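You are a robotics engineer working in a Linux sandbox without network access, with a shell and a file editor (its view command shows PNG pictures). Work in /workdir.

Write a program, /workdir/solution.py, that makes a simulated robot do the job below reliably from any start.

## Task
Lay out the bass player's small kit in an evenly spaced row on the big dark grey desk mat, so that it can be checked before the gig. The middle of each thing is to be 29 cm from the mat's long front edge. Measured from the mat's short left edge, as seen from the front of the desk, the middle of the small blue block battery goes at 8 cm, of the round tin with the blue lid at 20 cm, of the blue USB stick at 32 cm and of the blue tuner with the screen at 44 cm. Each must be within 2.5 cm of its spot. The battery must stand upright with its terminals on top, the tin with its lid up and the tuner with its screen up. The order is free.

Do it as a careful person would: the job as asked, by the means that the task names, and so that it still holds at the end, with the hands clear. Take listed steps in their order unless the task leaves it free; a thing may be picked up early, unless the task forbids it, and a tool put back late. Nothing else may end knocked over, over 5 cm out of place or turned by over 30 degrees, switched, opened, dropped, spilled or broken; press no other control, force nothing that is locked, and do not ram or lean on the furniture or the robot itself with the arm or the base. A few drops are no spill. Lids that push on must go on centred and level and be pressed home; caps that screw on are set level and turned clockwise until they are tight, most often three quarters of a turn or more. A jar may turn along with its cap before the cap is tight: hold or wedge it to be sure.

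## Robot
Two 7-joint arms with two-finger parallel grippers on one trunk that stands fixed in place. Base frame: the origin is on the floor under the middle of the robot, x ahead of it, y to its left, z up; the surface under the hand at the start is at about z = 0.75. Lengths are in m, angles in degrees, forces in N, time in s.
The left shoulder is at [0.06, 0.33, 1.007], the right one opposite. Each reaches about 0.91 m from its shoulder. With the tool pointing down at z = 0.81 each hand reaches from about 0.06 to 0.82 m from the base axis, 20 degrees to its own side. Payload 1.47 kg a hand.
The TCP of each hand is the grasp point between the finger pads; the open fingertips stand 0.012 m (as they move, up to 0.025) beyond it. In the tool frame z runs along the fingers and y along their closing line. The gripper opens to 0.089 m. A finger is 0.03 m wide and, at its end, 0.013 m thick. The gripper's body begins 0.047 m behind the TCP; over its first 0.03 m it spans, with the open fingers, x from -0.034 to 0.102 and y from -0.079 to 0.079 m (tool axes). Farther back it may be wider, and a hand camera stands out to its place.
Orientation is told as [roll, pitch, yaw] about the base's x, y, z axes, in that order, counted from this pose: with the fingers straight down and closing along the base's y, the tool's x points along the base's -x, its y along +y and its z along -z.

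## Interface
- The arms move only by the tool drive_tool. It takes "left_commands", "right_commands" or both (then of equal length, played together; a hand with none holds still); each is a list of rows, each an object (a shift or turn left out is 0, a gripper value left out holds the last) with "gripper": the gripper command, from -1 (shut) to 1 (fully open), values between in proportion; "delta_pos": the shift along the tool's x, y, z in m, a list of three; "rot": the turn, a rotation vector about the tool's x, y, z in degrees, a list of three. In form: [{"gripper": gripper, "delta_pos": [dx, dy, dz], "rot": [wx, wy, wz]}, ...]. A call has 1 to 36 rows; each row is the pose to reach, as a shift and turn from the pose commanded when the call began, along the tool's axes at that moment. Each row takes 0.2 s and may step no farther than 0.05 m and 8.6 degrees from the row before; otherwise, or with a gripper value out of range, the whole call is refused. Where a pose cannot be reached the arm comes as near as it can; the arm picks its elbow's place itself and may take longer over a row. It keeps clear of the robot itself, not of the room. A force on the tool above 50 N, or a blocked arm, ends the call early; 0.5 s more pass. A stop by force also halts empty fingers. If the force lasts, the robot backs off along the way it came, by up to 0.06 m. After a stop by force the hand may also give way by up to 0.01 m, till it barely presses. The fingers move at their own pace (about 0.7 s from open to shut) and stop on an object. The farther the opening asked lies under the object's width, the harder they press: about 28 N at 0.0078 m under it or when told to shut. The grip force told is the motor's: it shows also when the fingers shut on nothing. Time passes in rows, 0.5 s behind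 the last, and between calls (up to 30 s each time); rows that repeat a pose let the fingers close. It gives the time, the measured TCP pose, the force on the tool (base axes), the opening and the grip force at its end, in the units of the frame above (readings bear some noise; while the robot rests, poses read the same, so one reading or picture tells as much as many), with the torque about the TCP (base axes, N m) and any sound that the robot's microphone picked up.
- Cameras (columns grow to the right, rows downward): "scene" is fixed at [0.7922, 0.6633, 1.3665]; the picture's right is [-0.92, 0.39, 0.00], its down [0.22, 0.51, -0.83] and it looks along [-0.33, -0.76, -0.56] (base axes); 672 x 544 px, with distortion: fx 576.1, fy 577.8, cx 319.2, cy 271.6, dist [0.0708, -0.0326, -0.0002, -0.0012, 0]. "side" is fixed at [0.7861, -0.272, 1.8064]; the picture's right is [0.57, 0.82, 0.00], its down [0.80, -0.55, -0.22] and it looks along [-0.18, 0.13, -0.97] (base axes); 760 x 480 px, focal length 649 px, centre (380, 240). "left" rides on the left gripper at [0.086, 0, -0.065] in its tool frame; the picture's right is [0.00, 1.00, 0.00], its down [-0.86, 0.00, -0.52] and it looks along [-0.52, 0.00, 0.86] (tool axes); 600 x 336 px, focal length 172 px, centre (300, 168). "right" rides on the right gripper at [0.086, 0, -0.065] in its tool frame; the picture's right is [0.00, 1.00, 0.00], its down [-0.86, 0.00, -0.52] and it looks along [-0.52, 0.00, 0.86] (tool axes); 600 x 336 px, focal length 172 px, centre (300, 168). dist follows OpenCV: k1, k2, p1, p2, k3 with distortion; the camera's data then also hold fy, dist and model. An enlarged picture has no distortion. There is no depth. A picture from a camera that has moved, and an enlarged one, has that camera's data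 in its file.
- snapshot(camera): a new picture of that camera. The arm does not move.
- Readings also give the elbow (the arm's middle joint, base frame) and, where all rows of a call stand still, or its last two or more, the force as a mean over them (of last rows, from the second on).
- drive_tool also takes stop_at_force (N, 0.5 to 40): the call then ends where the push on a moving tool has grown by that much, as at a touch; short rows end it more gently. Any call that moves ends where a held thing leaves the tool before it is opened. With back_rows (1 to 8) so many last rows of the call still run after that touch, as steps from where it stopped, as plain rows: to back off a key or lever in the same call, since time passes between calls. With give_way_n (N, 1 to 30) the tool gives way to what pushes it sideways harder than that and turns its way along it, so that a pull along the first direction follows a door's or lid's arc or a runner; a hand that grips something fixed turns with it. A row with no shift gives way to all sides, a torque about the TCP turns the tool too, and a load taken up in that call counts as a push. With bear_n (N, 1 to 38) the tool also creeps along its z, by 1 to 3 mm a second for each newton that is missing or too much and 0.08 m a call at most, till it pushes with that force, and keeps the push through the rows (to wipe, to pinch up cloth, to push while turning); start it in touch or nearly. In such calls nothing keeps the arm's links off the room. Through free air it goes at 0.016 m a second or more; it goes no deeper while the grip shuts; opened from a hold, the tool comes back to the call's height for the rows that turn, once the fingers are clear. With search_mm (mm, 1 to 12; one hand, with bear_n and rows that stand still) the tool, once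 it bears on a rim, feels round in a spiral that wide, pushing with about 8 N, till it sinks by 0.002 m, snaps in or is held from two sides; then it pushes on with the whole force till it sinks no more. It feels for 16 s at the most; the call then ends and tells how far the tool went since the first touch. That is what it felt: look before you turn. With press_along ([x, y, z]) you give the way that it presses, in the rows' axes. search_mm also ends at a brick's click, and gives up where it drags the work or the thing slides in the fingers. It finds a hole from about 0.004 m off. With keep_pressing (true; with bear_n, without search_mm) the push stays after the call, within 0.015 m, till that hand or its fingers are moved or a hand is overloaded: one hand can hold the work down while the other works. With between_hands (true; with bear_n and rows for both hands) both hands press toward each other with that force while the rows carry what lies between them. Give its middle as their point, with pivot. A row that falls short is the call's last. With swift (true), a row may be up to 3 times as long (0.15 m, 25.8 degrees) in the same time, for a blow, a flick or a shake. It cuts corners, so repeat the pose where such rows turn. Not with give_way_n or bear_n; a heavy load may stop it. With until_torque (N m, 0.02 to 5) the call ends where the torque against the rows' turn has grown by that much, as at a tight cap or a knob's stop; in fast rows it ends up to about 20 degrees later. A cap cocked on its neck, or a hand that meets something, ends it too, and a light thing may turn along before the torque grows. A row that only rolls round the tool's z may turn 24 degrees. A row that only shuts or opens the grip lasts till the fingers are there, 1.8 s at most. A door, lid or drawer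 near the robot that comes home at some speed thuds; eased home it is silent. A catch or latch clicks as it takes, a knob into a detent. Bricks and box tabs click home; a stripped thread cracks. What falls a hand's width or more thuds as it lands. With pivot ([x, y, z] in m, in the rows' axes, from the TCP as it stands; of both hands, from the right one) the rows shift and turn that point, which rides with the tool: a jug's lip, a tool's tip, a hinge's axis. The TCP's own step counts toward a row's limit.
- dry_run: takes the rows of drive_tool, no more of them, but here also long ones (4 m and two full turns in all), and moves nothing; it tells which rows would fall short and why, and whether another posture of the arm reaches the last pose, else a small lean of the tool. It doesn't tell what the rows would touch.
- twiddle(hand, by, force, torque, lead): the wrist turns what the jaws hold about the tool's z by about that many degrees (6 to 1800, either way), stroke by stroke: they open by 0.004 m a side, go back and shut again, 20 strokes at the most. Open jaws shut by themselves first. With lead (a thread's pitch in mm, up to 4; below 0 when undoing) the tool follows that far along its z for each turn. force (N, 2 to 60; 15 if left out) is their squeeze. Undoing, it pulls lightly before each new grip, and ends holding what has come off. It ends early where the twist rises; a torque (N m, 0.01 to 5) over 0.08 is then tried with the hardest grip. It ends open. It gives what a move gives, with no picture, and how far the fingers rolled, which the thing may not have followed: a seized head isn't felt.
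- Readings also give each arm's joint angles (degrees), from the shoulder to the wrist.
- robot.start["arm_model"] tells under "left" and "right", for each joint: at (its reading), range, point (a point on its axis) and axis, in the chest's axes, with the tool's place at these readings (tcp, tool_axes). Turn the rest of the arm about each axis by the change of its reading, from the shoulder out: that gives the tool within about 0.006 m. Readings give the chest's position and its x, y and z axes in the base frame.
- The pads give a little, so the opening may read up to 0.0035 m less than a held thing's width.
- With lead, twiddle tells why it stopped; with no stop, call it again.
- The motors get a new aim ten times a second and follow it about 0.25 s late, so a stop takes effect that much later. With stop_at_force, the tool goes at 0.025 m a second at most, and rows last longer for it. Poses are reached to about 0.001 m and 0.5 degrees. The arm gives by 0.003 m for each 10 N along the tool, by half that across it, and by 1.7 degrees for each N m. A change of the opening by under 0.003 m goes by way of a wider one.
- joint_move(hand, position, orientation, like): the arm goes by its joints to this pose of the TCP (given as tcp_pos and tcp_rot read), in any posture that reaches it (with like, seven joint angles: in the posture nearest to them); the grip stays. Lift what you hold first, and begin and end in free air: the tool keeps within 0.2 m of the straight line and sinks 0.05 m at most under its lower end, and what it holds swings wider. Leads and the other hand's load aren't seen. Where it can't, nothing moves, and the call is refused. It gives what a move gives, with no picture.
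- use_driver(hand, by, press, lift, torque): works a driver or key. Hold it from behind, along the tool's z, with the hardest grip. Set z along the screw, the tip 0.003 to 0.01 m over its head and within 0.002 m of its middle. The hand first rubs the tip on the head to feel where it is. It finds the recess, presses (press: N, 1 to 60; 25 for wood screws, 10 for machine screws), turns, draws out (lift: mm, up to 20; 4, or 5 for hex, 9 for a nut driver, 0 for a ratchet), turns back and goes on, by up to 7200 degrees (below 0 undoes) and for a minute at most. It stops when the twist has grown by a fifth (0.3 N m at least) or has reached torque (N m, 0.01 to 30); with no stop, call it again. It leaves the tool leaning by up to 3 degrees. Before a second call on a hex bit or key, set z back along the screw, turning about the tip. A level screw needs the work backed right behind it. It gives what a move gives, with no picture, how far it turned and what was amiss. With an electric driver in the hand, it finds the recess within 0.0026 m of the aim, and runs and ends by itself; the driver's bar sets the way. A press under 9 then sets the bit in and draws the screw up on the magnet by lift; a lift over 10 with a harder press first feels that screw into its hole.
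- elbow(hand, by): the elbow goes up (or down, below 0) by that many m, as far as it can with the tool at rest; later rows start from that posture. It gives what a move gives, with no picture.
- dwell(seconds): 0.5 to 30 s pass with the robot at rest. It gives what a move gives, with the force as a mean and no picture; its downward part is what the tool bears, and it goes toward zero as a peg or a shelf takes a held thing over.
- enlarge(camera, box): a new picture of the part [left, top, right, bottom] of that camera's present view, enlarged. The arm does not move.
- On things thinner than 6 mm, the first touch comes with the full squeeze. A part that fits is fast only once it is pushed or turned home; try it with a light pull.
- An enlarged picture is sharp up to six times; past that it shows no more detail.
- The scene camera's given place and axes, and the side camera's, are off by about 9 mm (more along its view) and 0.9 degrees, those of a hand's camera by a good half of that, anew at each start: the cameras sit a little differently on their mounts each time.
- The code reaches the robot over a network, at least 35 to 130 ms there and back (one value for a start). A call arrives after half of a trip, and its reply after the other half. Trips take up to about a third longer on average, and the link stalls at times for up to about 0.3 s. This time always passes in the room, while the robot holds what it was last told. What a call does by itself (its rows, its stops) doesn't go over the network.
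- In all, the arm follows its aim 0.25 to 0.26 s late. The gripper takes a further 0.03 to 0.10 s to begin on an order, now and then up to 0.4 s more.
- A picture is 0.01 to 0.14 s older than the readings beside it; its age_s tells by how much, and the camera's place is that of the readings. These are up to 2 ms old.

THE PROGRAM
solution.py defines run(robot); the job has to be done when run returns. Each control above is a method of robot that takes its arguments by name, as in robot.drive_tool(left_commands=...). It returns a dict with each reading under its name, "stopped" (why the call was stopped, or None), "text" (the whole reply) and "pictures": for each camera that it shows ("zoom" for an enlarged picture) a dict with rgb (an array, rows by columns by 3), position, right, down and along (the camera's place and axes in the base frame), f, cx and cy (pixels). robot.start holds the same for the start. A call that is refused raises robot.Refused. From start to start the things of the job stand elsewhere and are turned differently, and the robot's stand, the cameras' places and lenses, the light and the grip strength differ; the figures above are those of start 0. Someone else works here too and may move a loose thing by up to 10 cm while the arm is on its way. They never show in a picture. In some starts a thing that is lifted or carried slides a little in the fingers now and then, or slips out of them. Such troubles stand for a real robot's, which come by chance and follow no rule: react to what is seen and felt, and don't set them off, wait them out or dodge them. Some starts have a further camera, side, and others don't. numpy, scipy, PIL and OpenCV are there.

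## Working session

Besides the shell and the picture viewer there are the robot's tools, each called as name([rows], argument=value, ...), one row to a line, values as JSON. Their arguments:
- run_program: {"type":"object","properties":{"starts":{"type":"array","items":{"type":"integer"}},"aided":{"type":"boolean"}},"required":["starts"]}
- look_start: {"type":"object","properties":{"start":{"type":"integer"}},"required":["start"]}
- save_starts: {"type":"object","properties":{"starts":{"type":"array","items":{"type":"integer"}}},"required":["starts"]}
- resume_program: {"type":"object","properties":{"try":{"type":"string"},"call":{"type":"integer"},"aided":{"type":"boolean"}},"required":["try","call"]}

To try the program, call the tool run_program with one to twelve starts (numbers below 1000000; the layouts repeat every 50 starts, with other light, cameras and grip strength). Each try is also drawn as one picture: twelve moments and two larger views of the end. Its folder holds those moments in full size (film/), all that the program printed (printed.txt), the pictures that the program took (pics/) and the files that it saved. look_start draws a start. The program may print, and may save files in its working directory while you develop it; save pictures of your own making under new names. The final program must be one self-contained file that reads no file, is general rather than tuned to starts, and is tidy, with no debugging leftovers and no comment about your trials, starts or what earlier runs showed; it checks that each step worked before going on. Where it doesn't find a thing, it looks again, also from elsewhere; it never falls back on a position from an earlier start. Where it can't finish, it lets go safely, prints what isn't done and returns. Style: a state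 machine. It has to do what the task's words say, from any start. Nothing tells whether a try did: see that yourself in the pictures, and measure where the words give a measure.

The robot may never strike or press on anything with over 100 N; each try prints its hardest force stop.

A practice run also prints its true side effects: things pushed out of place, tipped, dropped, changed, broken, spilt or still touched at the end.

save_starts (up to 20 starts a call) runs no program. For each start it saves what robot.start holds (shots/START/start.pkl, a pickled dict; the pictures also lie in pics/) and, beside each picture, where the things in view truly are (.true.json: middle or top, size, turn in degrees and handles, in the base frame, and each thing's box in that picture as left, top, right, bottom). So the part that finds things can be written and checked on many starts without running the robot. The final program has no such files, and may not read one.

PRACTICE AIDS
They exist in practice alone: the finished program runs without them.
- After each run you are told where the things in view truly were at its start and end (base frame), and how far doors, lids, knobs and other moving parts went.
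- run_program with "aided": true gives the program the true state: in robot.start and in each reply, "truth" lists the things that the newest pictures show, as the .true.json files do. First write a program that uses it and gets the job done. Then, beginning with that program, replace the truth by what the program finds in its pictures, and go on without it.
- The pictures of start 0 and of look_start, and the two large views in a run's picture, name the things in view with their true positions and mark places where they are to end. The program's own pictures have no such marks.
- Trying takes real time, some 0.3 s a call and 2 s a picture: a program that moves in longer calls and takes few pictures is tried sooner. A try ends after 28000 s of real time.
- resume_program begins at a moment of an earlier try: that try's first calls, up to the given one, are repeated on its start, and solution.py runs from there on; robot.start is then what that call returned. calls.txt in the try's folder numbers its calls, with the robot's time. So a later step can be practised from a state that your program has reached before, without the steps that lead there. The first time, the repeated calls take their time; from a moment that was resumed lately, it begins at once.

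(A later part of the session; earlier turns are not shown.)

run_program(starts=[30,31,32,33,34,35,36,37,38,39], aided=false)

```text
start 30: the program ran to its end; ended at 216 s after 113 calls; force stops 0; side effects: none; picture: runs/016_start30/film.png
truly, at the start (base frame, m): block battery middle [0.626, 0.191, 0.774], turned 127.0 degrees; desk mat top [0.61, -0.3, 0.755], turned -90.0 degrees; pick tin middle [0.6, 0.27, 0.76], turned -90.0 degrees; usb stick middle [0.63, 0.05, 0.754], turned -90.0 degrees; chromatic tuner middle [0.45, 0.27, 0.758], turned -90.0 degrees; a tuning key middle [0.419, 0.101, 0.773], turned to -0.0 degrees (shut 0.0, open 540.0); d tuning key middle [0.506, 0.112, 0.773], turned to 0.0 degrees (shut 0.0, open 540.0); e tuning key middle [0.408, 0.049, 0.773], turned to -0.0 degrees (shut 0.0, open 540.0); g tuning key middle [0.519, 0.057, 0.773], turned to 0.0 degrees (shut 0.0, open 540.0); tuner power button middle [0.436, 0.236, 0.77], slid to -0.0 (shut 0.0, open 0.002); e string middle [0.436, -0.442, 0.81], slid to -0.0 (shut 0.0, open 0.002); a string middle [0.451, -0.441, 0.81], slid to -0.0 (shut 0.0, open 0.002); d string middle [0.465, -0.44, 0.81], slid to 0.0 (shut 0.0, open 0.002); pick tin lid middle [0.6, 0.27, 0.769], turned -90.0 degrees; g string middle [0.479, -0.439, 0.81], slid to 0.0 (shut 0.0, open 0.002); treble d piano key middle [0.742, 0.12, 0.777], slid to -0.0 (shut 0.0, open 0.006)
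truly, at the end (base frame, m): block battery middle [0.619, -0.099, 0.779], turned 179.0 degrees; desk mat top [0.61, -0.3, 0.755], turned -90.0 degrees; pick tin middle [0.616, -0.22, 0.765], turned -106.0 degrees; usb stick middle [0.617, -0.34, 0.759], turned 179.0 degrees; chromatic tuner middle [0.616, -0.46, 0.763], turned 179.0 degrees; bass guitar middle [0.458, -0.399, 0.783], turned -91.0 degrees; neck pickup knob middle [0.558, -0.772, 0.805], turned to 300.0 degrees (shut 0.0, open 300.0); g string middle [0.479, -0.439, 0.81], slid to 0.0 (shut 0.0, open 0.002); d string middle [0.465, -0.44, 0.81], slid to 0.0 (shut 0.0, open 0.002); a string middle [0.451, -0.441, 0.81], slid to -0.0 (shut 0.0, open 0.002); e string middle [0.436, -0.442, 0.81], slid to -0.0 (shut 0.0, open 0.002); pick middle [0.601, 0.635, 0.751], turned 112.0 degrees; guitar pick middle [0.565, -0.812, 0.798], turned 90.0 degrees; pick middle [0.635, 0.658, 0.751], turned 9.0 degrees; tuner power button middle [0.583, -0.446, 0.775], slid to -0.0 (shut 0.0, open 0.002); keypad full stop key middle [0.719, -0.573, 0.782], slid to -0.0 (shut 0.0, open 0.004)
truly, parts that move: a tuning key turns from 0 (shut) to 540 (open) degrees: -0 at the start, -0 to -0 on the way, -0 at the end; d tuning key turns from 0 (shut) to 540 (open) degrees: 0 at the start, 0 to 0 on the way, 0 at the end; e tuning key turns from 0 (shut) to 540 (open) degrees: -0 at the start, -0 to -0 on the way, -0 at the end; g tuning key turns from 0 (shut) to 540 (open) degrees: 0 at the start, 0 to 0 on the way, 0 at the end; tuner power button slides from 0 (shut) to 2 (open) mm: -0 at the start, -0 to -0 on the way, -0 at the end; e string slides from 0 (shut) to 2 (open) mm: -0 at the start, -0 to -0 on the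 way, -0 at the end; a string slides from 0 (shut) to 2 (open) mm: -0 at the start, -0 to -0 on the way, -0 at the end; d string slides from 0 (shut) to 2 (open) mm: 0 at the start, 0 to 0 on the way, 0 at the end
The tuner is 43.8 cm from the mat's left edge and 28.7 cm from its front edge.
The USB stick is 31.8 cm from the mat's left edge and 28.5 cm from its front edge.
The tin is 19.7 cm from the mat's left edge and 28.2 cm from its front edge.
The battery is 7.6 cm from the mat's left edge and 28.3 cm from its front edge.

start 31: the program ran to its end; ended at 277 s after 155 calls; force stops 0; side effects: none; picture: runs/016_start31/film.png
truly, at the start (base frame, m): block battery middle [0.624, 0.301, 0.774], turned 146.0 degrees; desk mat top [0.61, -0.2, 0.755], turned -90.0 degrees; pick tin middle [0.6, 0.37, 0.76], turned -90.0 degrees; usb stick middle [0.63, 0.15, 0.754], turned -90.0 degrees; chromatic tuner middle [0.503, 0.357, 0.758], turned -90.0 degrees; a tuning key middle [0.419, 0.201, 0.773], turned to -0.0 degrees (shut 0.0, open 540.0); a string middle [0.451, -0.341, 0.81], slid to -0.0 (shut 0.0, open 0.002); d string middle [0.465, -0.34, 0.81], slid to 0.0 (shut 0.0, open 0.002); e string middle [0.436, -0.342, 0.81], slid to -0.0 (shut 0.0, open 0.002); g string middle [0.479, -0.339, 0.81], slid to 0.0 (shut 0.0, open 0.002); e tuning key middle [0.408, 0.149, 0.773], turned to -0.0 degrees (shut 0.0, open 540.0); d tuning key middle [0.506, 0.212, 0.773], turned to 0.0 degrees (shut 0.0, open 540.0); g tuning key middle [0.519, 0.157, 0.773], turned to 0.0 degrees (shut 0.0, open 540.0); ribbed desk mat middle [0.572, -0.322, 0.752], turned -91.0 degrees; alt key middle [0.719, -0.133, 0.782], slid to -0.0 (shut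 0.0, open 0.004); system key middle [0.719, -0.109, 0.782], slid to -0.0 (shut 0.0, open 0.004)
truly, at the end (base frame, m): block battery middle [0.62, 0.001, 0.779], turned 178.0 degrees; desk mat top [0.61, -0.2, 0.755], turned -90.0 degrees; pick tin middle [0.618, -0.12, 0.765], turned -61.0 degrees; usb stick middle [0.616, -0.239, 0.759], turned 179.0 degrees; chromatic tuner middle [0.616, -0.359, 0.763], turned 179.0 degrees; neck pickup knob middle [0.558, -0.672, 0.805], turned to 300.0 degrees (shut 0.0, open 300.0); guitar pick middle [0.565, -0.712, 0.798], turned 90.0 degrees; bridge pickup knob middle [0.578, -0.748, 0.805], turned to 300.0 degrees (shut 0.0, open 300.0); bass guitar middle [0.458, -0.299, 0.783], turned -91.0 degrees; tone knob middle [0.553, -0.775, 0.805], turned to 300.0 degrees (shut 0.0, open 300.0); guitar pick middle [0.367, -0.696, 0.798], turned -160.0 degrees; primary mouse button middle [0.667, -0.661, 0.777], slid to -0.0 (shut 0.0, open 0.001); scroll wheel middle [0.68, -0.664, 0.777], turned to 0.0 degrees (shut 0.0, open 360.0); computer mouse middle [0.666, -0.692, 0.774], turned 64.0 degrees; secondary mouse button middle [0.69, -0.672, 0.777], slid to -0.0 (shut 0.0, open 0.001); pick middle [0.601, 0.735, 0.751], turned 112.0 degrees
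truly, parts that move: a tuning key turns from 0 (shut) to 540 (open) degrees: -0 at the start, -0 to -0 on the way, -0 at the end; a string slides from 0 (shut) to 2 (open) mm: -0 at the start, -0 to -0 on the way, -0 at the end; d string slides from 0 (shut) to 2 (open) mm: 0 at the start, 0 to 0 on the way, 0 at the end; e string slides from 0 (shut) to 2 (open) mm: -0 at the start, -0 to -0 on the way, -0 at the end; g string slides from 0 (shut) to 2 (open) mm: 0 at the start, 0 to 0 on the way, 0 at the end; e tuning key turns from 0 (shut) to 540 (open) degrees: -0 at the start, -0 to -0 on the way, -0 at the end; d tuning key turns from 0 (shut) to 540 (open) degrees: 0 at the start, 0 to 0 on the way, 0 at the end; g tuning key turns from 0 (shut) to 540 (open) degrees: 0 at the start, 0 to 0 on the way, 0 at the end
The tuner is 43.7 cm from the mat's left edge and 28.6 cm from its front edge.
The USB stick is 31.7 cm from the mat's left edge and 28.3 cm from its front edge.
The tin is 19.8 cm from the mat's left edge and 28.3 cm from its front edge.
The battery is 7.7 cm from the mat's left edge and 28.3 cm from its front edge.

start 32: the program ran to its end; ended at 285 s after 155 calls; force stops 0; side effects: none; picture: runs/016_start32/film.png
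truly, at the start (base frame, m): block battery middle [0.611, 0.301, 0.774], turned 16.0 degrees; desk mat top [0.61, -0.2, 0.755], turned -90.0 degrees; pick tin middle [0.6, 0.37, 0.76], turned -90.0 degrees; usb stick middle [0.63, 0.15, 0.754], turned -90.0 degrees; chromatic tuner middle [0.497, 0.381, 0.758], turned -90.0 degrees; a tuning key middle [0.419, 0.201, 0.773], turned to -0.0 degrees (shut 0.0, open 540.0); e tuning key middle [0.408, 0.149, 0.773], turned to -0.0 degrees (shut 0.0, open 540.0); d tuning key middle [0.506, 0.212, 0.773], turned to 0.0 degrees (shut 0.0, open 540.0); g tuning key middle [0.519, 0.157, 0.773], turned to 0.0 degrees (shut 0.0, open 540.0); tuner power button middle [0.483, 0.347, 0.77], slid to -0.0 (shut 0.0, open 0.002); e string middle [0.436, -0.342, 0.81], slid to -0.0 (shut 0.0, open 0.002); a string middle [0.451, -0.341, 0.81], slid to -0.0 (shut 0.0, open 0.002); d string middle [0.465, -0.34, 0.81], slid to 0.0 (shut 0.0, open 0.002); g string middle [0.479, -0.339, 0.81], slid to 0.0 (shut 0.0, open 0.002); pick tin lid middle [0.6, 0.37, 0.769], turned -90.0 degrees; treble f piano key middle [0.742, 0.184, 0.777], slid to -0.0 (shut 0.0, open 0.006)
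truly, at the end (base frame, m): block battery middle [0.62, 0.001, 0.779], turned -1.0 degrees; desk mat top [0.61, -0.2, 0.755], turned -90.0 degrees; pick tin middle [0.619, -0.12, 0.765], turned -61.0 degrees; usb stick middle [0.618, -0.239, 0.759], turned 179.0 degrees; chromatic tuner middle [0.617, -0.359, 0.763], turned 179.0 degrees; neck pickup knob middle [0.558, -0.672, 0.805], turned to 300.0 degrees (shut 0.0, open 300.0); guitar pick middle [0.565, -0.712, 0.798], turned 90.0 degrees; bridge pickup knob middle [0.578, -0.748, 0.805], turned to 300.0 degrees (shut 0.0, open 300.0); bass guitar middle [0.458, -0.299, 0.783], turned -91.0 degrees; tone knob middle [0.553, -0.775, 0.805], turned to 300.0 degrees (shut 0.0, open 300.0); guitar pick middle [0.367, -0.696, 0.798], turned -160.0 degrees; primary mouse button middle [0.667, -0.661, 0.777], slid to -0.0 (shut 0.0, open 0.001); scroll wheel middle [0.68, -0.664, 0.777], turned to 0.0 degrees (shut 0.0, open 360.0); secondary mouse button middle [0.69, -0.672, 0.777], slid to -0.0 (shut 0.0, open 0.001); computer mouse middle [0.666, -0.692, 0.774], turned 64.0 degrees; pick middle [0.601, 0.735, 0.751], turned 112.0 degrees
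truly, parts that move: a tuning key turns from 0 (shut) to 540 (open) degrees: -0 at the start, -0 to -0 on the way, -0 at the end; e tuning key turns from 0 (shut) to 540 (open) degrees: -0 at the start, -0 to -0 on the way, -0 at the end; d tuning key turns from 0 (shut) to 540 (open) degrees: 0 at the start, 0 to 0 on the way, 0 at the end; g tuning key turns from 0 (shut) to 540 (open) degrees: 0 at the start, 0 to 0 on the way, 0 at the end; tuner power button slides from 0 (shut) to 2 (open) mm: -0 at the start, -0 to -0 on the way, -0 at the end; e string slides from 0 (shut) to 2 (open) mm: -0 at the start, -0 to -0 on the way, -0 at the end; a string slides from 0 (shut) to 2 (open) mm: -0 at the start, -0 to -0 on the way, -0 at the end; d string slides from 0 (shut) to 2 (open) mm: 0 at the start, 0 to 0 on the way, 0 at the end
The tuner is 43.6 cm from the mat's left edge and 28.6 cm from its front edge.
The USB stick is 31.7 cm from the mat's left edge and 28.6 cm from its front edge.
The tin is 19.8 cm from the mat's left edge and 28.4 cm from its front edge.
The battery is 7.7 cm from the mat's left edge and 28.2 cm from its front edge.

start 33: the program ran to its end; ended at 385 s after 264 calls; force stops 0; side effects: none; picture: runs/016_start33/film.png
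truly, at the start (base frame, m): block battery middle [0.73, 0.2, 0.774], turned -90.0 degrees; desk mat top [0.71, -0.25, 0.755], turned -90.0 degrees; pick tin middle [0.7, 0.32, 0.76], turned -90.0 degrees; usb stick middle [0.73, 0.1, 0.754], turned -90.0 degrees; chromatic tuner middle [0.56, 0.3, 0.758], turned -90.0 degrees; e string middle [0.536, -0.392, 0.81], slid to -0.0 (shut 0.0, open 0.002); a string middle [0.551, -0.391, 0.81], slid to -0.0 (shut 0.0, open 0.002); d string middle [0.565, -0.39, 0.81], slid to 0.0 (shut 0.0, open 0.002); g string middle [0.579, -0.389, 0.81], slid to 0.0 (shut 0.0, open 0.002); e tuning key middle [0.508, 0.099, 0.773], turned to -0.0 degrees (shut 0.0, open 540.0); ribbed desk mat middle [0.672, -0.372, 0.752], turned -91.0 degrees; a tuning key middle [0.519, 0.151, 0.773], turned to -0.0 degrees (shut 0.0, open 540.0); g tuning key middle [0.619, 0.107, 0.773], turned to 0.0 degrees (shut 0.0, open 540.0)
truly, at the end (base frame, m): block battery middle [0.722, -0.05, 0.779], turned -121.0 degrees; desk mat top [0.71, -0.25, 0.755], turned -90.0 degrees; pick tin middle [0.721, -0.169, 0.765], turned -138.0 degrees; usb stick middle [0.573, -0.038, 0.759], turned -94.0 degrees; chromatic tuner middle [0.718, -0.41, 0.763], turned 179.0 degrees; bass guitar middle [0.558, -0.349, 0.783], turned -91.0 degrees; guitar pick middle [0.467, -0.746, 0.798], turned -160.0 degrees; neck pickup knob middle [0.658, -0.722, 0.805], turned to 300.0 degrees (shut 0.0, open 300.0); guitar pick middle [0.665, -0.762, 0.798], turned 90.0 degrees; e string middle [0.536, -0.392, 0.81], slid to -0.0 (shut 0.0, open 0.002); a string middle [0.551, -0.391, 0.81], slid to -0.0 (shut 0.0, open 0.002); d string middle [0.565, -0.39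, 0.81], slid to 0.0 (shut 0.0, open 0.002); g string middle [0.579, -0.389, 0.81], slid to 0.0 (shut 0.0, open 0.002); bridge pickup knob middle [0.678, -0.798, 0.805], turned to 300.0 degrees (shut 0.0, open 300.0); tone knob middle [0.653, -0.825, 0.805], turned to 300.0 degrees (shut 0.0, open 300.0); pick middle [0.701, 0.685, 0.751], turned 112.0 degrees
truly, parts that move: e string slides from 0 (shut) to 2 (open) mm: -0 at the start, -0 to -0 on the way, -0 at the end; a string slides from 0 (shut) to 2 (open) mm: -0 at the start, -0 to -0 on the way, -0 at the end; d string slides from 0 (shut) to 2 (open) mm: 0 at the start, 0 to 0 on the way, 0 at the end; g string slides from 0 (shut) to 2 (open) mm: 0 at the start, 0 to 0 on the way, 0 at the end; e tuning key turns from 0 (shut) to 540 (open) degrees: -0 at the start, -0 to -0 on the way, -0 at the end; a tuning key turns from 0 (shut) to 540 (open) degrees: -0 at the start, -0 to -0 on the way, -0 at the end; g tuning key turns from 0 (shut) to 540 (open) degrees: 0 at the start, 0 to 0 on the way, 0 at the end; neck pickup knob turns from 0 (shut) to 300 (open) degrees: 300 at the start, 300 to 300 on the way, 300 at the end
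The tuner is 43.5 cm from the mat's left edge and 28.6 cm from its front edge.
Not done: the USB stick is not standing on its spot.
The tin is 19.8 cm from the mat's left edge and 28.4 cm from its front edge.
The battery is 7.9 cm from the mat's left edge and 28.2 cm from its front edge.

start 34: the program ran to its end; ended at 289 s after 155 calls; force stops 0; side effects: none; picture: runs/016_start34/film.png
truly, at the start (base frame, m): block battery middle [0.697, 0.287, 0.774], turned -172.0 degrees; desk mat top [0.66, -0.2, 0.755], turned -90.0 degrees; pick tin middle [0.65, 0.37, 0.76], turned -90.0 degrees; usb stick middle [0.68, 0.15, 0.754], turned -90.0 degrees; chromatic tuner middle [0.535, 0.379, 0.758], turned -90.0 degrees; a tuning key middle [0.469, 0.201, 0.773], turned to -0.0 degrees (shut 0.0, open 540.0); tuner power button middle [0.521, 0.345, 0.77], slid to -0.0 (shut 0.0, open 0.002); d tuning key middle [0.556, 0.212, 0.773], turned to 0.0 degrees (shut 0.0, open 540.0); e tuning key middle [0.458, 0.149, 0.773], turned to -0.0 degrees (shut 0.0, open 540.0); g tuning key middle [0.569, 0.157, 0.773], turned to 0.0 degrees (shut 0.0, open 540.0); e string middle [0.486, -0.342, 0.81], slid to -0.0 (shut 0.0, open 0.002); a string middle [0.501, -0.341, 0.81], slid to -0.0 (shut 0.0, open 0.002); d string middle [0.515, -0.34, 0.81], slid to 0.0 (shut 0.0, open 0.002); g string middle [0.529, -0.339, 0.81], slid to 0.0 (shut 0.0, open 0.002); pick tin lid middle [0.65, 0.37, 0.769], turned -90.0 degrees; ribbed desk mat middle [0.622, -0.321, 0.752], turned -91.0 degrees
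truly, at the end (base frame, m): block battery middle [0.67, 0.001, 0.779], turned 179.0 degrees; desk mat top [0.66, -0.2, 0.755], turned -90.0 degrees; pick tin middle [0.67, -0.119, 0.765], turned -106.0 degrees; usb stick middle [0.671, -0.239, 0.759], turned 179.0 degrees; chromatic tuner middle [0.669, -0.359, 0.763], turned 179.0 degrees; neck pickup knob middle [0.608, -0.672, 0.805], turned to 300.0 degrees (shut 0.0, open 300.0); bass guitar middle [0.509, -0.299, 0.783], turned -91.0 degrees; guitar pick middle [0.417, -0.696, 0.798], turned -160.0 degrees; guitar pick middle [0.615, -0.712, 0.798], turned 90.0 degrees; bridge pickup knob middle [0.628, -0.748, 0.805], turned to 300.0 degrees (shut 0.0, open 300.0); tone knob middle [0.603, -0.775, 0.805], turned to 300.0 degrees (shut 0.0, open 300.0); primary mouse button middle [0.717, -0.661, 0.777], slid to -0.0 (shut 0.0, open 0.001); pick middle [0.651, 0.736, 0.751], turned 112.0 degrees; computer mouse middle [0.716, -0.692, 0.774], turned 64.0 degrees; secondary mouse button middle [0.74, -0.672, 0.777], slid to -0.0 (shut 0.0, open 0.001); a string middle [0.501, -0.341, 0.81], slid to -0.0 (shut 0.0, open 0.002)
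truly, parts that move: a tuning key turns from 0 (shut) to 540 (open) degrees: -0 at the start, -0 to -0 on the way, -0 at the end; tuner power button slides from 0 (shut) to 2 (open) mm: -0 at the start, -0 to -0 on the way, -0 at the end; d tuning key turns from 0 (shut) to 540 (open) degrees: 0 at the start, 0 to 0 on the way, 0 at the end; e tuning key turns from 0 (shut) to 540 (open) degrees: -0 at the start, -0 to -0 on the way, -0 at the end; g tuning key turns from 0 (shut) to 540 (open) degrees: 0 at the start, 0 to 0 on the way, 0 at the end; e string slides from 0 (shut) to 2 (open) mm: -0 at the start, -0 to -0 on the way, -0 at the end; a string slides from 0 (shut) to 2 (open) mm: -0 at the start, -0 to -0 on the way, -0 at the end; d string slides from 0 (shut) to 2 (open) mm: 0 at the start, 0 to 0 on the way, 0 at the end
CARRY: the tuner has slipped
The tuner is 43.7 cm from the mat's left edge and 28.7 cm from its front edge.
The USB stick is 31.7 cm from the mat's left edge and 28.7 cm from its front edge.
The tin is 19.7 cm from the mat's left edge and 28.5 cm from its front edge.
The battery is 7.7 cm from the mat's left edge and 28.2 cm from its front edge.

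start 35: the program ran to its end; ended at 282 s after 154 calls; force stops 0; side effects: none; picture: runs/016_start35/film.png
truly, at the start (base frame, m): block battery middle [0.677, 0.278, 0.774], turned -7.0 degrees; desk mat top [0.66, -0.2, 0.755], turned -90.0 degrees; pick tin middle [0.65, 0.37, 0.76], turned -90.0 degrees; usb stick middle [0.68, 0.15, 0.754], turned -90.0 degrees; chromatic tuner middle [0.53, 0.386, 0.758], turned -90.0 degrees; e string middle [0.486, -0.342, 0.81], slid to -0.0 (shut 0.0, open 0.002); a string middle [0.501, -0.341, 0.81], slid to -0.0 (shut 0.0, open 0.002); d string middle [0.515, -0.34, 0.81], slid to 0.0 (shut 0.0, open 0.002); g string middle [0.529, -0.339, 0.81], slid to 0.0 (shut 0.0, open 0.002); e tuning key middle [0.458, 0.149, 0.773], turned to -0.0 degrees (shut 0.0, open 540.0); ribbed desk mat middle [0.622, -0.321, 0.752], turned -91.0 degrees; g tuning key middle [0.569, 0.157, 0.773], turned to 0.0 degrees (shut 0.0, open 540.0); system key middle [0.769, -0.109, 0.782], slid to -0.0 (shut 0.0, open 0.004); alt key middle [0.769, -0.132, 0.782], slid to -0.0 (shut 0.0, open 0.004); control key middle [0.769, -0.085, 0.782], slid to -0.0 (shut 0.0, open 0.004); a tuning key middle [0.469, 0.201, 0.773], turned to -0.0 degrees (shut 0.0, open 540.0)
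truly, at the end (base frame, m): block battery middle [0.671, 0.001, 0.779], turned -1.0 degrees; desk mat top [0.66, -0.2, 0.755], turned -90.0 degrees; pick tin middle [0.669, -0.118, 0.765], turned -91.0 degrees; usb stick middle [0.668, -0.239, 0.759], turned 179.0 degrees; chromatic tuner middle [0.667, -0.359, 0.763], turned 179.0 degrees; neck pickup knob middle [0.608, -0.672, 0.805], turned to 300.0 degrees (shut 0.0, open 300.0); bass guitar middle [0.509, -0.299, 0.783], turned -91.0 degrees; guitar pick middle [0.615, -0.712, 0.798], turned 90.0 degrees; guitar pick middle [0.417, -0.696, 0.798], turned -160.0 degrees; bridge pickup knob middle [0.628, -0.748, 0.805], turned to 300.0 degrees (shut 0.0, open 300.0); tone knob middle [0.603, -0.775, 0.805], turned to 300.0 degrees (shut 0.0, open 300.0); primary mouse button middle [0.717, -0.661, 0.777], slid to -0.0 (shut 0.0, open 0.001); scroll wheel middle [0.73, -0.664, 0.777], turned to 0.0 degrees (shut 0.0, open 360.0); computer mouse middle [0.716, -0.692, 0.774], turned 64.0 degrees; secondary mouse button middle [0.74, -0.672, 0.777], slid to -0.0 (shut 0.0, open 0.001); a string middle [0.501, -0.341, 0.81], slid to -0.0 (shut 0.0, open 0.002)
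truly, parts that move: e string slides from 0 (shut) to 2 (open) mm: -0 at the start, -0 to -0 on the way, -0 at the end; a string slides from 0 (shut) to 2 (open) mm: -0 at the start, -0 to -0 on the way, -0 at the end; d string slides from 0 (shut) to 2 (open) mm: 0 at the start, 0 to 0 on the way, 0 at the end; g string slides from 0 (shut) to 2 (open) mm: 0 at the start, 0 to 0 on the way, 0 at the end; e tuning key turns from 0 (shut) to 540 (open) degrees: -0 at the start, -0 to -0 on the way, -0 at the end; g tuning key turns from 0 (shut) to 540 (open) degrees: 0 at the start, 0 to 0 on the way, 0 at the end; system key slides from 0 (shut) to 4 (open) mm: -0 at the start, -0 to -0 on the way, -0 at the end; alt key slides from 0 (shut) to 4 (open) mm: -0 at the start, -0 to -0 on the way, -0 at the end
The tuner is 43.7 cm from the mat's left edge and 28.6 cm from its front edge.
The USB stick is 31.7 cm from the mat's left edge and 28.4 cm from its front edge.
The tin is 19.7 cm from the mat's left edge and 28.3 cm from its front edge.
The battery is 7.7 cm from the mat's left edge and 28.3 cm from its front edge.

start 36: the program ran to its end; ended at 303 s after 173 calls; force stops 0; side effects: none; picture: runs/016_start36/film.png
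truly, at the start (base frame, m): block battery middle [0.68, 0.2, 0.774], turned -90.0 degrees; desk mat top [0.66, -0.25, 0.755], turned -90.0 degrees; pick tin middle [0.65, 0.32, 0.76], turned -90.0 degrees; usb stick middle [0.68, 0.1, 0.754], turned -90.0 degrees; chromatic tuner middle [0.542, 0.33, 0.758], turned -90.0 degrees; e string middle [0.486, -0.392, 0.81], slid to -0.0 (shut 0.0, open 0.002); a string middle [0.501, -0.391, 0.81], slid to -0.0 (shut 0.0, open 0.002); d string middle [0.515, -0.39, 0.81], slid to 0.0 (shut 0.0, open 0.002); g string middle [0.529, -0.389, 0.81], slid to 0.0 (shut 0.0, open 0.002); e tuning key middle [0.458, 0.099, 0.773], turned to -0.0 degrees (shut 0.0, open 540.0); ribbed desk mat middle [0.622, -0.372, 0.752], turned -91.0 degrees; pick middle [0.651, 0.685, 0.751], turned 112.0 degrees; g tuning key middle [0.569, 0.107, 0.773], turned to 0.0 degrees (shut 0.0, open 540.0); a tuning key middle [0.469, 0.151, 0.773], turned to -0.0 degrees (shut 0.0, open 540.0); alt key middle [0.769, -0.183, 0.782], slid to -0.0 (shut 0.0, open 0.004); system key middle [0.769, -0.159, 0.782], slid to -0.0 (shut 0.0, open 0.004)
truly, at the end (base frame, m): block battery middle [0.671, -0.049, 0.779], turned -137.0 degrees; desk mat top [0.66, -0.25, 0.755], turned -90.0 degrees; pick tin middle [0.669, -0.169, 0.765], turned -123.0 degrees; usb stick middle [0.669, -0.289, 0.759], turned 179.0 degrees; chromatic tuner middle [0.669, -0.409, 0.763], turned 179.0 degrees; bass guitar middle [0.508, -0.349, 0.783], turned -91.0 degrees; neck pickup knob middle [0.608, -0.722, 0.805], turned to 300.0 degrees (shut 0.0, open 300.0); guitar pick middle [0.417, -0.746, 0.798], turned -160.0 degrees; guitar pick middle [0.615, -0.762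, 0.798], turned 90.0 degrees; bridge pickup knob middle [0.628, -0.798, 0.805], turned to 300.0 degrees (shut 0.0, open 300.0); tone knob middle [0.603, -0.825, 0.805], turned to 300.0 degrees (shut 0.0, open 300.0); a string middle [0.501, -0.391, 0.81], slid to -0.0 (shut 0.0, open 0.002); d string middle [0.515, -0.39, 0.81], slid to 0.0 (shut 0.0, open 0.002); e string middle [0.486, -0.392, 0.81], slid to -0.0 (shut 0.0, open 0.002); g string middle [0.529, -0.389, 0.81], slid to 0.0 (shut 0.0, open 0.002); primary mouse button middle [0.717, -0.711, 0.777], slid to -0.0 (shut 0.0, open 0.001)
truly, parts that move: e string slides from 0 (shut) to 2 (open) mm: -0 at the start, -0 to -0 on the way, -0 at the end; a string slides from 0 (shut) to 2 (open) mm: -0 at the start, -0 to -0 on the way, -0 at the end; d string slides from 0 (shut) to 2 (open) mm: 0 at the start, 0 to 0 on the way, 0 at the end; g string slides from 0 (shut) to 2 (open) mm: 0 at the start, 0 to 0 on the way, 0 at the end; e tuning key turns from 0 (shut) to 540 (open) degrees: -0 at the start, -0 to -0 on the way, -0 at the end; g tuning key turns from 0 (shut) to 540 (open) degrees: 0 at the start, 0 to 0 on the way, 0 at the end; a tuning key turns from 0 (shut) to 540 (open) degrees: -0 at the start, -0 to -0 on the way, -0 at the end; alt key slides from 0 (shut) to 4 (open) mm: -0 at the start, -0 to -0 on the way, -0 at the end
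The tuner is 43.8 cm from the mat's left edge and 28.8 cm from its front edge.
The USB stick is 31.8 cm from the mat's left edge and 28.5 cm from its front edge.
The tin is 19.8 cm from the mat's left edge and 28.4 cm from its front edge.
The battery is 7.8 cm from the mat's left edge and 28.3 cm from its front edge.

start 37: the program ran to its end; ended at 310 s after 171 calls; force stops 0; side effects: none; picture: runs/016_start37/film.png
truly, at the start (base frame, m): block battery middle [0.73, 0.15, 0.774], turned -90.0 degrees; desk mat top [0.71, -0.3, 0.755], turned -90.0 degrees; pick tin middle [0.7, 0.27, 0.76], turned -90.0 degrees; usb stick middle [0.73, 0.05, 0.754], turned -90.0 degrees; chromatic tuner middle [0.6, 0.264, 0.758], turned -90.0 degrees; a tuning key middle [0.519, 0.101, 0.773], turned to -0.0 degrees (shut 0.0, open 540.0); e tuning key middle [0.508, 0.049, 0.773], turned to -0.0 degrees (shut 0.0, open 540.0); d tuning key middle [0.606, 0.112, 0.773], turned to 0.0 degrees (shut 0.0, open 540.0); g tuning key middle [0.619, 0.057, 0.773], turned to 0.0 degrees (shut 0.0, open 540.0); e string middle [0.536, -0.442, 0.81], slid to -0.0 (shut 0.0, open 0.002); a string middle [0.551, -0.441, 0.81], slid to -0.0 (shut 0.0, open 0.002); d string middle [0.565, -0.44, 0.81], slid to 0.0 (shut 0.0, open 0.002); pick tin lid middle [0.7, 0.27, 0.769], turned -90.0 degrees; g string middle [0.579, -0.439, 0.81], slid to 0.0 (shut 0.0, open 0.002)
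truly, at the end (base frame, m): block battery middle [0.721, -0.099, 0.779], turned -121.0 degrees; desk mat top [0.71, -0.3, 0.755], turned -90.0 degrees; pick tin middle [0.721, -0.218, 0.765], turned -122.0 degrees; usb stick middle [0.72, -0.338, 0.759], turned -1.0 degrees; chromatic tuner middle [0.717, -0.459, 0.763], turned -1.0 degrees; bass guitar middle [0.558, -0.399, 0.783], turned -91.0 degrees; e string middle [0.536, -0.442, 0.81], slid to -0.0 (shut 0.0, open 0.002); a string middle [0.551, -0.441, 0.81], slid to -0.0 (shut 0.0, open 0.002); d string middle [0.565, -0.44, 0.81], slid to 0.0 (shut 0.0, open 0.002); g string middle [0.579, -0.439, 0.81], slid to 0.0 (shut 0.0, open 0.002); guitar pick middle [0.467, -0.796, 0.798], turned -160.0 degrees; pick middle [0.701, 0.635, 0.751], turned 112.0 degrees; pick middle [0.735, 0.658, 0.751], turned 9.0 degrees; tuner power button middle [0.751, -0.473, 0.775], slid to -0.0 (shut 0.0, open 0.002); ribbed desk mat middle [0.672, -0.422, 0.752], turned -91.0 degrees; slop bowl middle [0.72, 0.805, 0.779], turned -90.0 degrees
truly, parts that move: a tuning key turns from 0 (shut) to 540 (open) degrees: -0 at the start, -0 to -0 on the way, -0 at the end; e tuning key turns from 0 (shut) to 540 (open) degrees: -0 at the start, -0 to -0 on the way, -0 at the end; d tuning key turns from 0 (shut) to 540 (open) degrees: 0 at the start, 0 to 0 on the way, 0 at the end; g tuning key turns from 0 (shut) to 540 (open) degrees: 0 at the start, 0 to 0 on the way, 0 at the end; e string slides from 0 (shut) to 2 (open) mm: -0 at the start, -0 to -0 on the way, -0 at the end; a string slides from 0 (shut) to 2 (open) mm: -0 at the start, -0 to -0 on the way, -0 at the end; d string slides from 0 (shut) to 2 (open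) mm: 0 at the start, 0 to 0 on the way, 0 at the end; g string slides from 0 (shut) to 2 (open) mm: 0 at the start, 0 to 0 on the way, 0 at the end
The tuner is 43.7 cm from the mat's left edge and 28.6 cm from its front edge.
The USB stick is 31.6 cm from the mat's left edge and 28.7 cm from its front edge.
The tin is 19.6 cm from the mat's left edge and 28.5 cm from its front edge.
The battery is 7.7 cm from the mat's left edge and 28.4 cm from its front edge.

start 38: the program ran to its end; ended at 262 s after 146 calls; force stops 0; side effects: none; picture: runs/016_start38/film.png
truly, at the start (base frame, m): block battery middle [0.68, 0.2, 0.774], turned -90.0 degrees; desk mat top [0.66, -0.25, 0.755], turned -90.0 degrees; pick tin middle [0.65, 0.32, 0.76], turned -90.0 degrees; usb stick middle [0.68, 0.1, 0.754], turned -90.0 degrees; chromatic tuner middle [0.49, 0.316, 0.758], turned -90.0 degrees; e string middle [0.486, -0.392, 0.81], slid to -0.0 (shut 0.0, open 0.002); a string middle [0.501, -0.391, 0.81], slid to -0.0 (shut 0.0, open 0.002); d string middle [0.515, -0.39, 0.81], slid to 0.0 (shut 0.0, open 0.002); g string middle [0.529, -0.389, 0.81], slid to 0.0 (shut 0.0, open 0.002); e tuning key middle [0.458, 0.099, 0.773], turned to -0.0 degrees (shut 0.0, open 540.0); ribbed desk mat middle [0.622, -0.372, 0.752], turned -91.0 degrees; g tuning key middle [0.569, 0.107, 0.773], turned to 0.0 degrees (shut 0.0, open 540.0); a tuning key middle [0.469, 0.151, 0.773], turned to -0.0 degrees (shut 0.0, open 540.0); system key middle [0.769, -0.159, 0.782], slid to -0.0 (shut 0.0, open 0.004); alt key middle [0.769, -0.183, 0.782], slid to -0.0 (shut 0.0, open 0.004); control key middle [0.769, -0.135, 0.782], slid to -0.0 (shut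 0.0, open 0.004)
truly, at the end (base frame, m): block battery middle [0.672, -0.048, 0.779], turned -136.0 degrees; desk mat top [0.66, -0.25, 0.755], turned -90.0 degrees; pick tin middle [0.67, -0.168, 0.765], turned -121.0 degrees; usb stick middle [0.67, -0.287, 0.759], turned 179.0 degrees; chromatic tuner middle [0.667, -0.407, 0.763], turned 179.0 degrees; bass guitar middle [0.508, -0.349, 0.783], turned -91.0 degrees; neck pickup knob middle [0.608, -0.722, 0.805], turned to 300.0 degrees (shut 0.0, open 300.0); guitar pick middle [0.417, -0.746, 0.798], turned -160.0 degrees; guitar pick middle [0.615, -0.762, 0.798], turned 90.0 degrees; pick middle [0.651, 0.685, 0.751], turned 112.0 degrees; a string middle [0.501, -0.391, 0.81], slid to -0.0 (shut 0.0, open 0.002); d string middle [0.515, -0.39, 0.81], slid to 0.0 (shut 0.0, open 0.002); e string middle [0.486, -0.392, 0.81], slid to -0.0 (shut 0.0, open 0.002); g string middle [0.529, -0.389, 0.81], slid to 0.0 (shut 0.0, open 0.002); primary mouse button middle [0.717, -0.711, 0.777], slid to -0.0 (shut 0.0, open 0.001); pick middle [0.685, 0.708, 0.751], turned 9.0 degrees
truly, parts that move: e string slides from 0 (shut) to 2 (open) mm: -0 at the start, -0 to -0 on the way, -0 at the end; a string slides from 0 (shut) to 2 (open) mm: -0 at the start, -0 to -0 on the way, -0 at the end; d string slides from 0 (shut) to 2 (open) mm: 0 at the start, 0 to 0 on the way, 0 at the end; g string slides from 0 (shut) to 2 (open) mm: 0 at the start, 0 to 0 on the way, 0 at the end; e tuning key turns from 0 (shut) to 540 (open) degrees: -0 at the start, -0 to -0 on the way, -0 at the end; g tuning key turns from 0 (shut) to 540 (open) degrees: 0 at the start, 0 to 0 on the way, 0 at the end; a tuning key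 turns from 0 (shut) to 540 (open) degrees: -0 at the start, -0 to -0 on the way, -0 at the end; system key slides from 0 (shut) to 4 (open) mm: -0 at the start, -0 to -0 on the way, -0 at the end
The tuner is 43.6 cm from the mat's left edge and 28.6 cm from its front edge.
The USB stick is 31.6 cm from the mat's left edge and 28.6 cm from its front edge.
The tin is 19.6 cm from the mat's left edge and 28.4 cm from its front edge.
The battery is 7.6 cm from the mat's left edge and 28.4 cm from its front edge.

start 39: the program ran to its end; ended at 283 s after 163 calls; force stops 0; side effects: none; picture: runs/016_start39/film.png
truly, at the start (base frame, m): block battery middle [0.73, 0.15, 0.774], turned -90.0 degrees; desk mat top [0.71, -0.3, 0.755], turned -90.0 degrees; pick tin middle [0.7, 0.27, 0.76], turned -90.0 degrees; usb stick middle [0.73, 0.05, 0.754], turned -90.0 degrees; chromatic tuner middle [0.531, 0.259, 0.758], turned -90.0 degrees; e string middle [0.536, -0.442, 0.81], slid to -0.0 (shut 0.0, open 0.002); a string middle [0.551, -0.441, 0.81], slid to -0.0 (shut 0.0, open 0.002); d string middle [0.565, -0.44, 0.81], slid to 0.0 (shut 0.0, open 0.002); g string middle [0.579, -0.439, 0.81], slid to 0.0 (shut 0.0, open 0.002); e tuning key middle [0.508, 0.049, 0.773], turned to -0.0 degrees (shut 0.0, open 540.0); ribbed desk mat middle [0.672, -0.422, 0.752], turned -91.0 degrees; pick middle [0.701, 0.635, 0.751], turned 112.0 degrees; g tuning key middle [0.619, 0.057, 0.773], turned to 0.0 degrees (shut 0.0, open 540.0); a tuning key middle [0.519, 0.101, 0.773], turned to -0.0 degrees (shut 0.0, open 540.0); pick middle [0.735, 0.658, 0.751], turned 9.0 degrees; alt key middle [0.819, -0.233, 0.782], slid to -0.0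 (shut 0.0, open 0.004)
truly, at the end (base frame, m): block battery middle [0.722, -0.102, 0.779], turned -122.0 degrees; desk mat top [0.71, -0.3, 0.755], turned -90.0 degrees; pick tin middle [0.72, -0.218, 0.765], turned -134.0 degrees; usb stick middle [0.718, -0.337, 0.759], turned -1.0 degrees; chromatic tuner middle [0.714, -0.459, 0.763], turned 179.0 degrees; bass guitar middle [0.558, -0.399, 0.783], turned -91.0 degrees; e string middle [0.536, -0.442, 0.81], slid to -0.0 (shut 0.0, open 0.002); a string middle [0.551, -0.441, 0.81], slid to -0.0 (shut 0.0, open 0.002); d string middle [0.565, -0.44, 0.81], slid to 0.0 (shut 0.0, open 0.002); g string middle [0.579, -0.439, 0.81], slid to 0.0 (shut 0.0, open 0.002); guitar pick middle [0.467, -0.796, 0.798], turned -160.0 degrees; neck pickup knob middle [0.658, -0.772, 0.805], turned to 300.0 degrees (shut 0.0, open 300.0); guitar pick middle [0.665, -0.812, 0.798], turned 90.0 degrees; tuner power button middle [0.681, -0.444, 0.775], slid to -0.0 (shut 0.0, open 0.002); bridge pickup knob middle [0.678, -0.848, 0.805], turned to 300.0 degrees (shut 0.0, open 300.0); tone knob middle [0.653, -0.875, 0.805], turned to 300.0 degrees (shut 0.0, open 300.0)
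truly, parts that move: e string slides from 0 (shut) to 2 (open) mm: -0 at the start, -0 to -0 on the way, -0 at the end; a string slides from 0 (shut) to 2 (open) mm: -0 at the start, -0 to -0 on the way, -0 at the end; d string slides from 0 (shut) to 2 (open) mm: 0 at the start, 0 to 0 on the way, 0 at the end; g string slides from 0 (shut) to 2 (open) mm: 0 at the start, 0 to 0 on the way, 0 at the end; e tuning key turns from 0 (shut) to 540 (open) degrees: -0 at the start, -0 to -0 on the way, -0 at the end; g tuning key turns from 0 (shut) to 540 (open) degrees: 0 at the start, 0 to 0 on the way, 0 at the end; a tuning key turns from 0 (shut) to 540 (open) degrees: -0 at the start, -0 to -0 on the way, -0 at the end; alt key slides from 0 (shut) to 4 (open) mm: -0 at the start, -0 to -0 on the way, -0 at the end
The tuner is 43.7 cm from the mat's left edge and 28.4 cm from its front edge.
The USB stick is 31.6 cm from the mat's left edge and 28.5 cm from its front edge.
The tin is 19.7 cm from the mat's left edge and 28.4 cm from its front edge.
The battery is 8.0 cm from the mat's left edge and 28.4 cm from its front edge.
```

View /workdir/runs/016_start33/film.png

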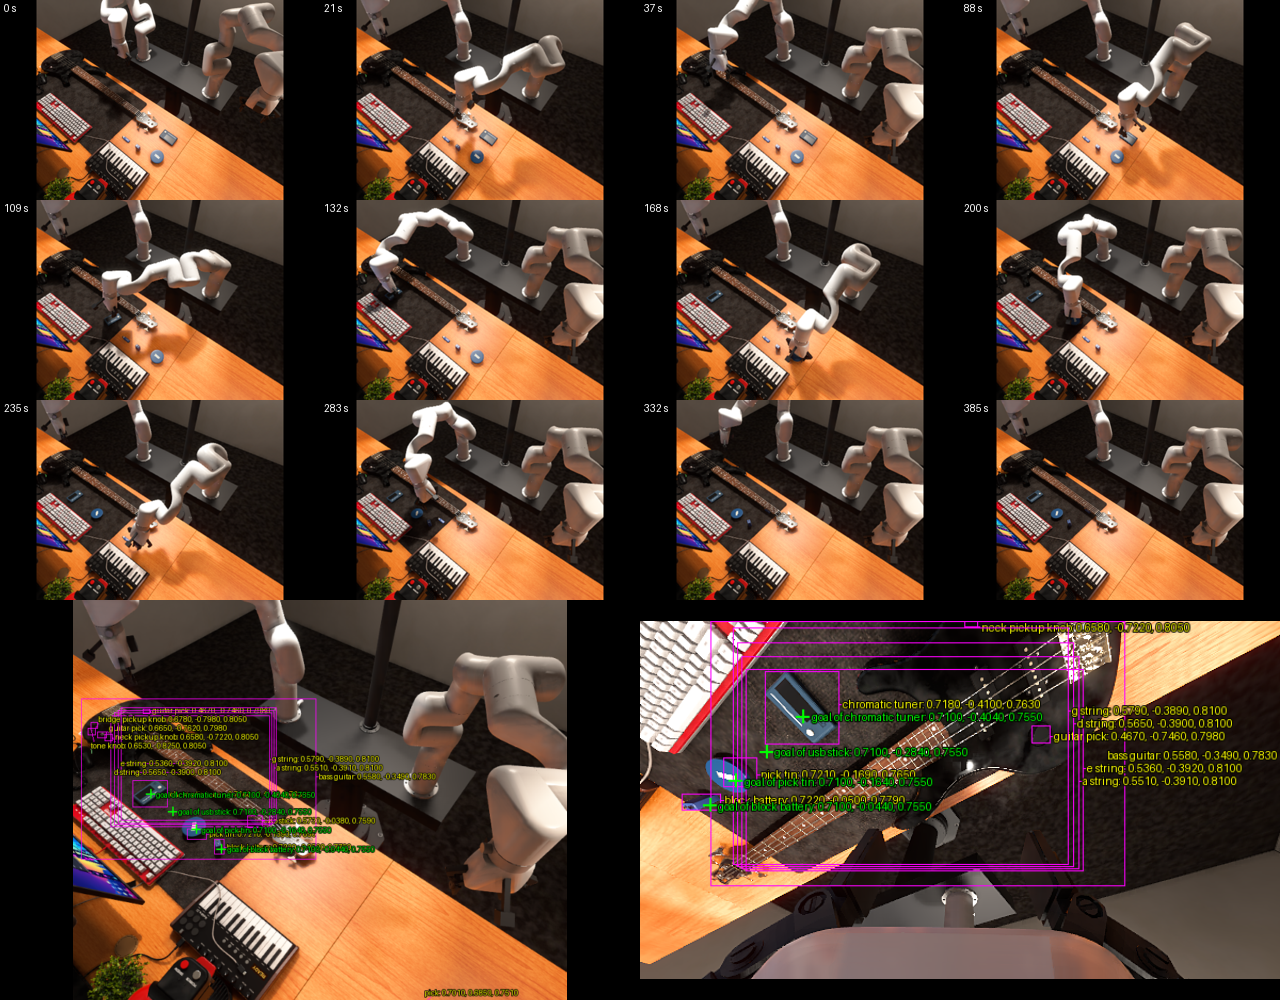

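```bash
cd /workdir && cut -c1-170 runs/016_start33/calls.txt | sed -n 28,270p; ls runs/016_start33/pics | wc -l
```

```text
28 49.5 s snapshot
29 83.0 s joint_move
30 86.1 s drive_tool
31 86.1 s snapshot
32 86.3 s enlarge
33 87.2 s dry_run
34 88.3 s drive_tool
35 91.3 s drive_tool
36 91.4 s enlarge
37 93.5 s drive_tool
38 95.2 s drive_tool
39 97.4 s drive_tool
40 102.1 s drive_tool
41 103.6 s drive_tool
42 105.5 s drive_tool
43 106.8 s drive_tool
44 108.6 s drive_tool
45 109.7 s drive_tool
46 109.8 s snapshot
47 109.9 s enlarge
48 111.8 s drive_tool
49 113.4 s joint_move
50 117.5 s drive_tool
51 117.6 s snapshot
52 117.9 s enlarge
53 118.6 s dry_run
54 119.7 s drive_tool
55 122.5 s drive_tool
56 122.5 s enlarge
57 124.7 s drive_tool
58 126.2 s drive_tool
59 127.7 s drive_tool
60 132.1 s drive_tool
61 133.6 s drive_tool
62 135.4 s drive_tool
63 137.2 s drive_tool
64 139.0 s drive_tool
65 140.3 s drive_tool
66 140.4 s snapshot
67 140.5 s enlarge
68 143.1 s drive_tool
69 145.2 s joint_move
70 149.6 s drive_tool
71 149.7 s snapshot
72 149.9 s enlarge
73 156.6 s drive_tool
74 156.7 s snapshot
75 156.8 s enlarge
76 158.0 s dry_run
77 159.3 s drive_tool
78 162.2 s drive_tool
79 162.2 s enlarge
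80 164.5 s drive_tool
81 165.9 s drive_tool
82 167.5 s drive_tool
83 171.9 s drive_tool
84 173.3 s drive_tool
85 175.1 s drive_tool
86 176.7 s drive_tool
87 178.4 s drive_tool
88 179.6 s drive_tool
89 179.7 s snapshot
90 179.8 s enlarge
91 182.4 s drive_tool
92 184.2 s joint_move
93 188.8 s drive_tool
94 188.8 s snapshot
95 189.0 s enlarge
96 190.4 s dry_run
97 192.3 s drive_tool
98 195.7 s drive_tool
99 195.7 s enlarge
100 198.0 s drive_tool
101 199.6 s drive_tool
102 201.1 s drive_tool
103 203.3 s drive_tool
104 204.7 s drive_tool
105 206.5 s drive_tool
106 207.8 s drive_tool
107 209.6 s drive_tool
108 210.9 s drive_tool
109 210.9 s snapshot
110 211.1 s enlarge
111 217.0 s drive_tool
112 218.4 s joint_move
113 222.3 s drive_tool
114 222.4 s snapshot
115 222.5 s enlarge
116 224.9 s dry_run
117 226.8 s drive_tool
118 228.2 s drive_tool
119 228.3 s enlarge
120 231.5 s drive_tool
121 233.2 s drive_tool
122 234.8 s drive_tool
123 238.2 s drive_tool
124 239.7 s drive_tool
125 241.4 s drive_tool
126 242.7 s drive_tool
127 244.3 s drive_tool
128 245.6 s drive_tool
129 245.6 s snapshot
130 245.8 s enlarge
131 250.5 s drive_tool
132 250.5 s snapshot
133 250.8 s enlarge
134 252.6 s dry_run
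135 254.5 s drive_tool
136 258.4 s drive_tool
137 258.4 s enlarge
138 260.3 s drive_tool
139 261.7 s drive_tool
140 263.2 s drive_tool
141 265.4 s drive_tool
142 266.9 s drive_tool
143 268.8 s drive_tool
144 270.2 s drive_tool
145 271.7 s drive_tool
146 273.0 s drive_tool
147 273.1 s snapshot
148 273.3 s enlarge
149 276.1 s drive_tool
150 278.8 s joint_move
151 283.0 s drive_tool
152 283.1 s snapshot
153 283.3 s enlarge
154 284.8 s dry_run
155 285.9 s drive_tool
156 288.9 s drive_tool
157 288.9 s enlarge
158 290.4 s drive_tool
159 291.9 s drive_tool
160 291.9 s snapshot
161 292.2 s enlarge
162 295.1 s drive_tool
163 295.1 s snapshot
164 295.3 s enlarge
165 296.7 s drive_tool
166 296.8 s snapshot
167 298.2 s drive_tool
168 298.2 s snapshot
169 299.9 s drive_tool
170 299.9 s snapshot
171 301.7 s drive_tool
172 301.7 s snapshot
173 303.6 s drive_tool
174 303.6 s snapshot
175 303.7 s enlarge
176 305.1 s drive_tool
177 305.2 s snapshot
178 306.6 s drive_tool
179 306.7 s snapshot
180 308.4 s drive_tool
181 308.5 s snapshot
182 311.3 s drive_tool
183 311.4 s snapshot
184 311.5 s enlarge
185 312.9 s drive_tool
186 313.0 s snapshot
187 314.4 s drive_tool
188 314.5 s snapshot
189 316.1 s drive_tool
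190 316.2 s snapshot
191 319.6 s drive_tool
192 319.7 s snapshot
193 319.8 s enlarge
194 321.2 s drive_tool
195 321.3 s snapshot
196 322.4 s drive_tool
197 322.4 s snapshot
198 324.9 s drive_tool
199 325.1 s snapshot
200 325.3 s enlarge
201 326.9 s drive_tool
202 327.0 s snapshot
203 328.7 s drive_tool
204 328.8 s snapshot
205 328.9 s enlarge
206 330.6 s drive_tool
207 330.6 s snapshot
208 332.5 s drive_tool
209 332.5 s snapshot
210 332.6 s enlarge
211 334.3 s drive_tool
212 334.3 s snapshot
213 335.6 s drive_tool
214 335.6 s snapshot
215 337.0 s drive_tool
216 337.1 s snapshot
217 338.6 s drive_tool
218 338.6 s snapshot
219 340.5 s drive_tool
220 340.5 s snapshot
221 340.7 s enlarge
222 342.5 s drive_tool
223 342.6 s snapshot
224 345.1 s drive_tool
225 345.2 s snapshot
226 345.5 s enlarge
227 347.8 s drive_tool
228 347.9 s snapshot
229 350.4 s drive_tool
230 350.5 s snapshot
231 350.8 s enlarge
232 352.9 s drive_tool
233 352.9 s snapshot
234 355.3 s drive_tool
235 355.3 s snapshot
236 355.9 s enlarge
237 358.3 s drive_tool
238 358.3 s snapshot
239 360.6 s drive_tool
240 360.6 s snapshot
241 361.1 s enlarge
242 363.2 s drive_tool
243 363.3 s snapshot
244 365.7 s drive_tool
245 365.8 s snapshot
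246 366.3 s enlarge
247 368.6 s drive_tool
248 368.7 s snapshot
249 371.4 s drive_tool
250 371.5 s snapshot
251 372.2 s enlarge
252 374.4 s drive_tool
253 374.4 s snapshot
254 377.0 s drive_tool
255 377.1 s snapshot
256 377.6 s enlarge
257 379.9 s drive_tool
258 380.0 s snapshot
259 383.1 s drive_tool
260 383.1 s enlarge
261 383.3 s enlarge
262 383.4 s enlarge
263 383.5 s enlarge
264 385.1 s joint_move
226
```

```bash
cd /workdir && ls runs/016_start33/pics | grep png | tr '\n' ' '
```

```text
000_left.png 000_right.png 000_scene.png 000_side.png 005_left.png 008_left.png 010_left.png 012_left.png 015_left.png 019_left.png 023_right.png 026_right.png 028_right.png 031_right.png 033_right.png 035_right.png 039_left.png 040_zoom.png 045_zoom.png 058_left.png 059_zoom.png 064_right.png 065_zoom.png 069_zoom.png 082_right.png 083_zoom.png 088_left.png 089_zoom.png 091_left.png 092_zoom.png 097_zoom.png 109_left.png 110_zoom.png 115_right.png 116_zoom.png 120_zoom.png 132_right.png 133_zoom.png 138_left.png 139_zoom.png 143_zoom.png 154_left.png 155_zoom.png 158_left.png 159_zoom.png 163_zoom.png 174_left.png 175_zoom.png 180_right.png 181_zoom.png 185_zoom.png 188_right.png 189_zoom.png 191_right.png 192_zoom.png 194_right.png 197_right.png 199_right.png 201_right.png 203_right.png 204_zoom.png 206_right.png 208_right.png 210_right.png 212_right.png 213_zoom.png 215_right.png 218_right.png 220_right.png 222_right.png 223_zoom.png 225_right.png 227_right.png 229_right.png 230_zoom.png 232_right.png 234_right.png 235_zoom.png 237_right.png 240_right.png 241_zoom.png 243_right.png 245_right.png 247_right.png 249_right.png 251_right.png 252_zoom.png 254_right.png 256_right.png 257_zoom.png 259_right.png 262_right.png 263_zoom.png 265_right.png 267_right.png 268_zoom.png 270_right.png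 272_right.png 273_zoom.png 275_right.png 277_right.png 278_zoom.png 280_right.png 283_right.png 284_zoom.png 286_right.png 288_right.png 289_zoom.png 291_right.png 293_zoom.png 294_zoom.png 295_zoom.png 296_zoom.png 
```

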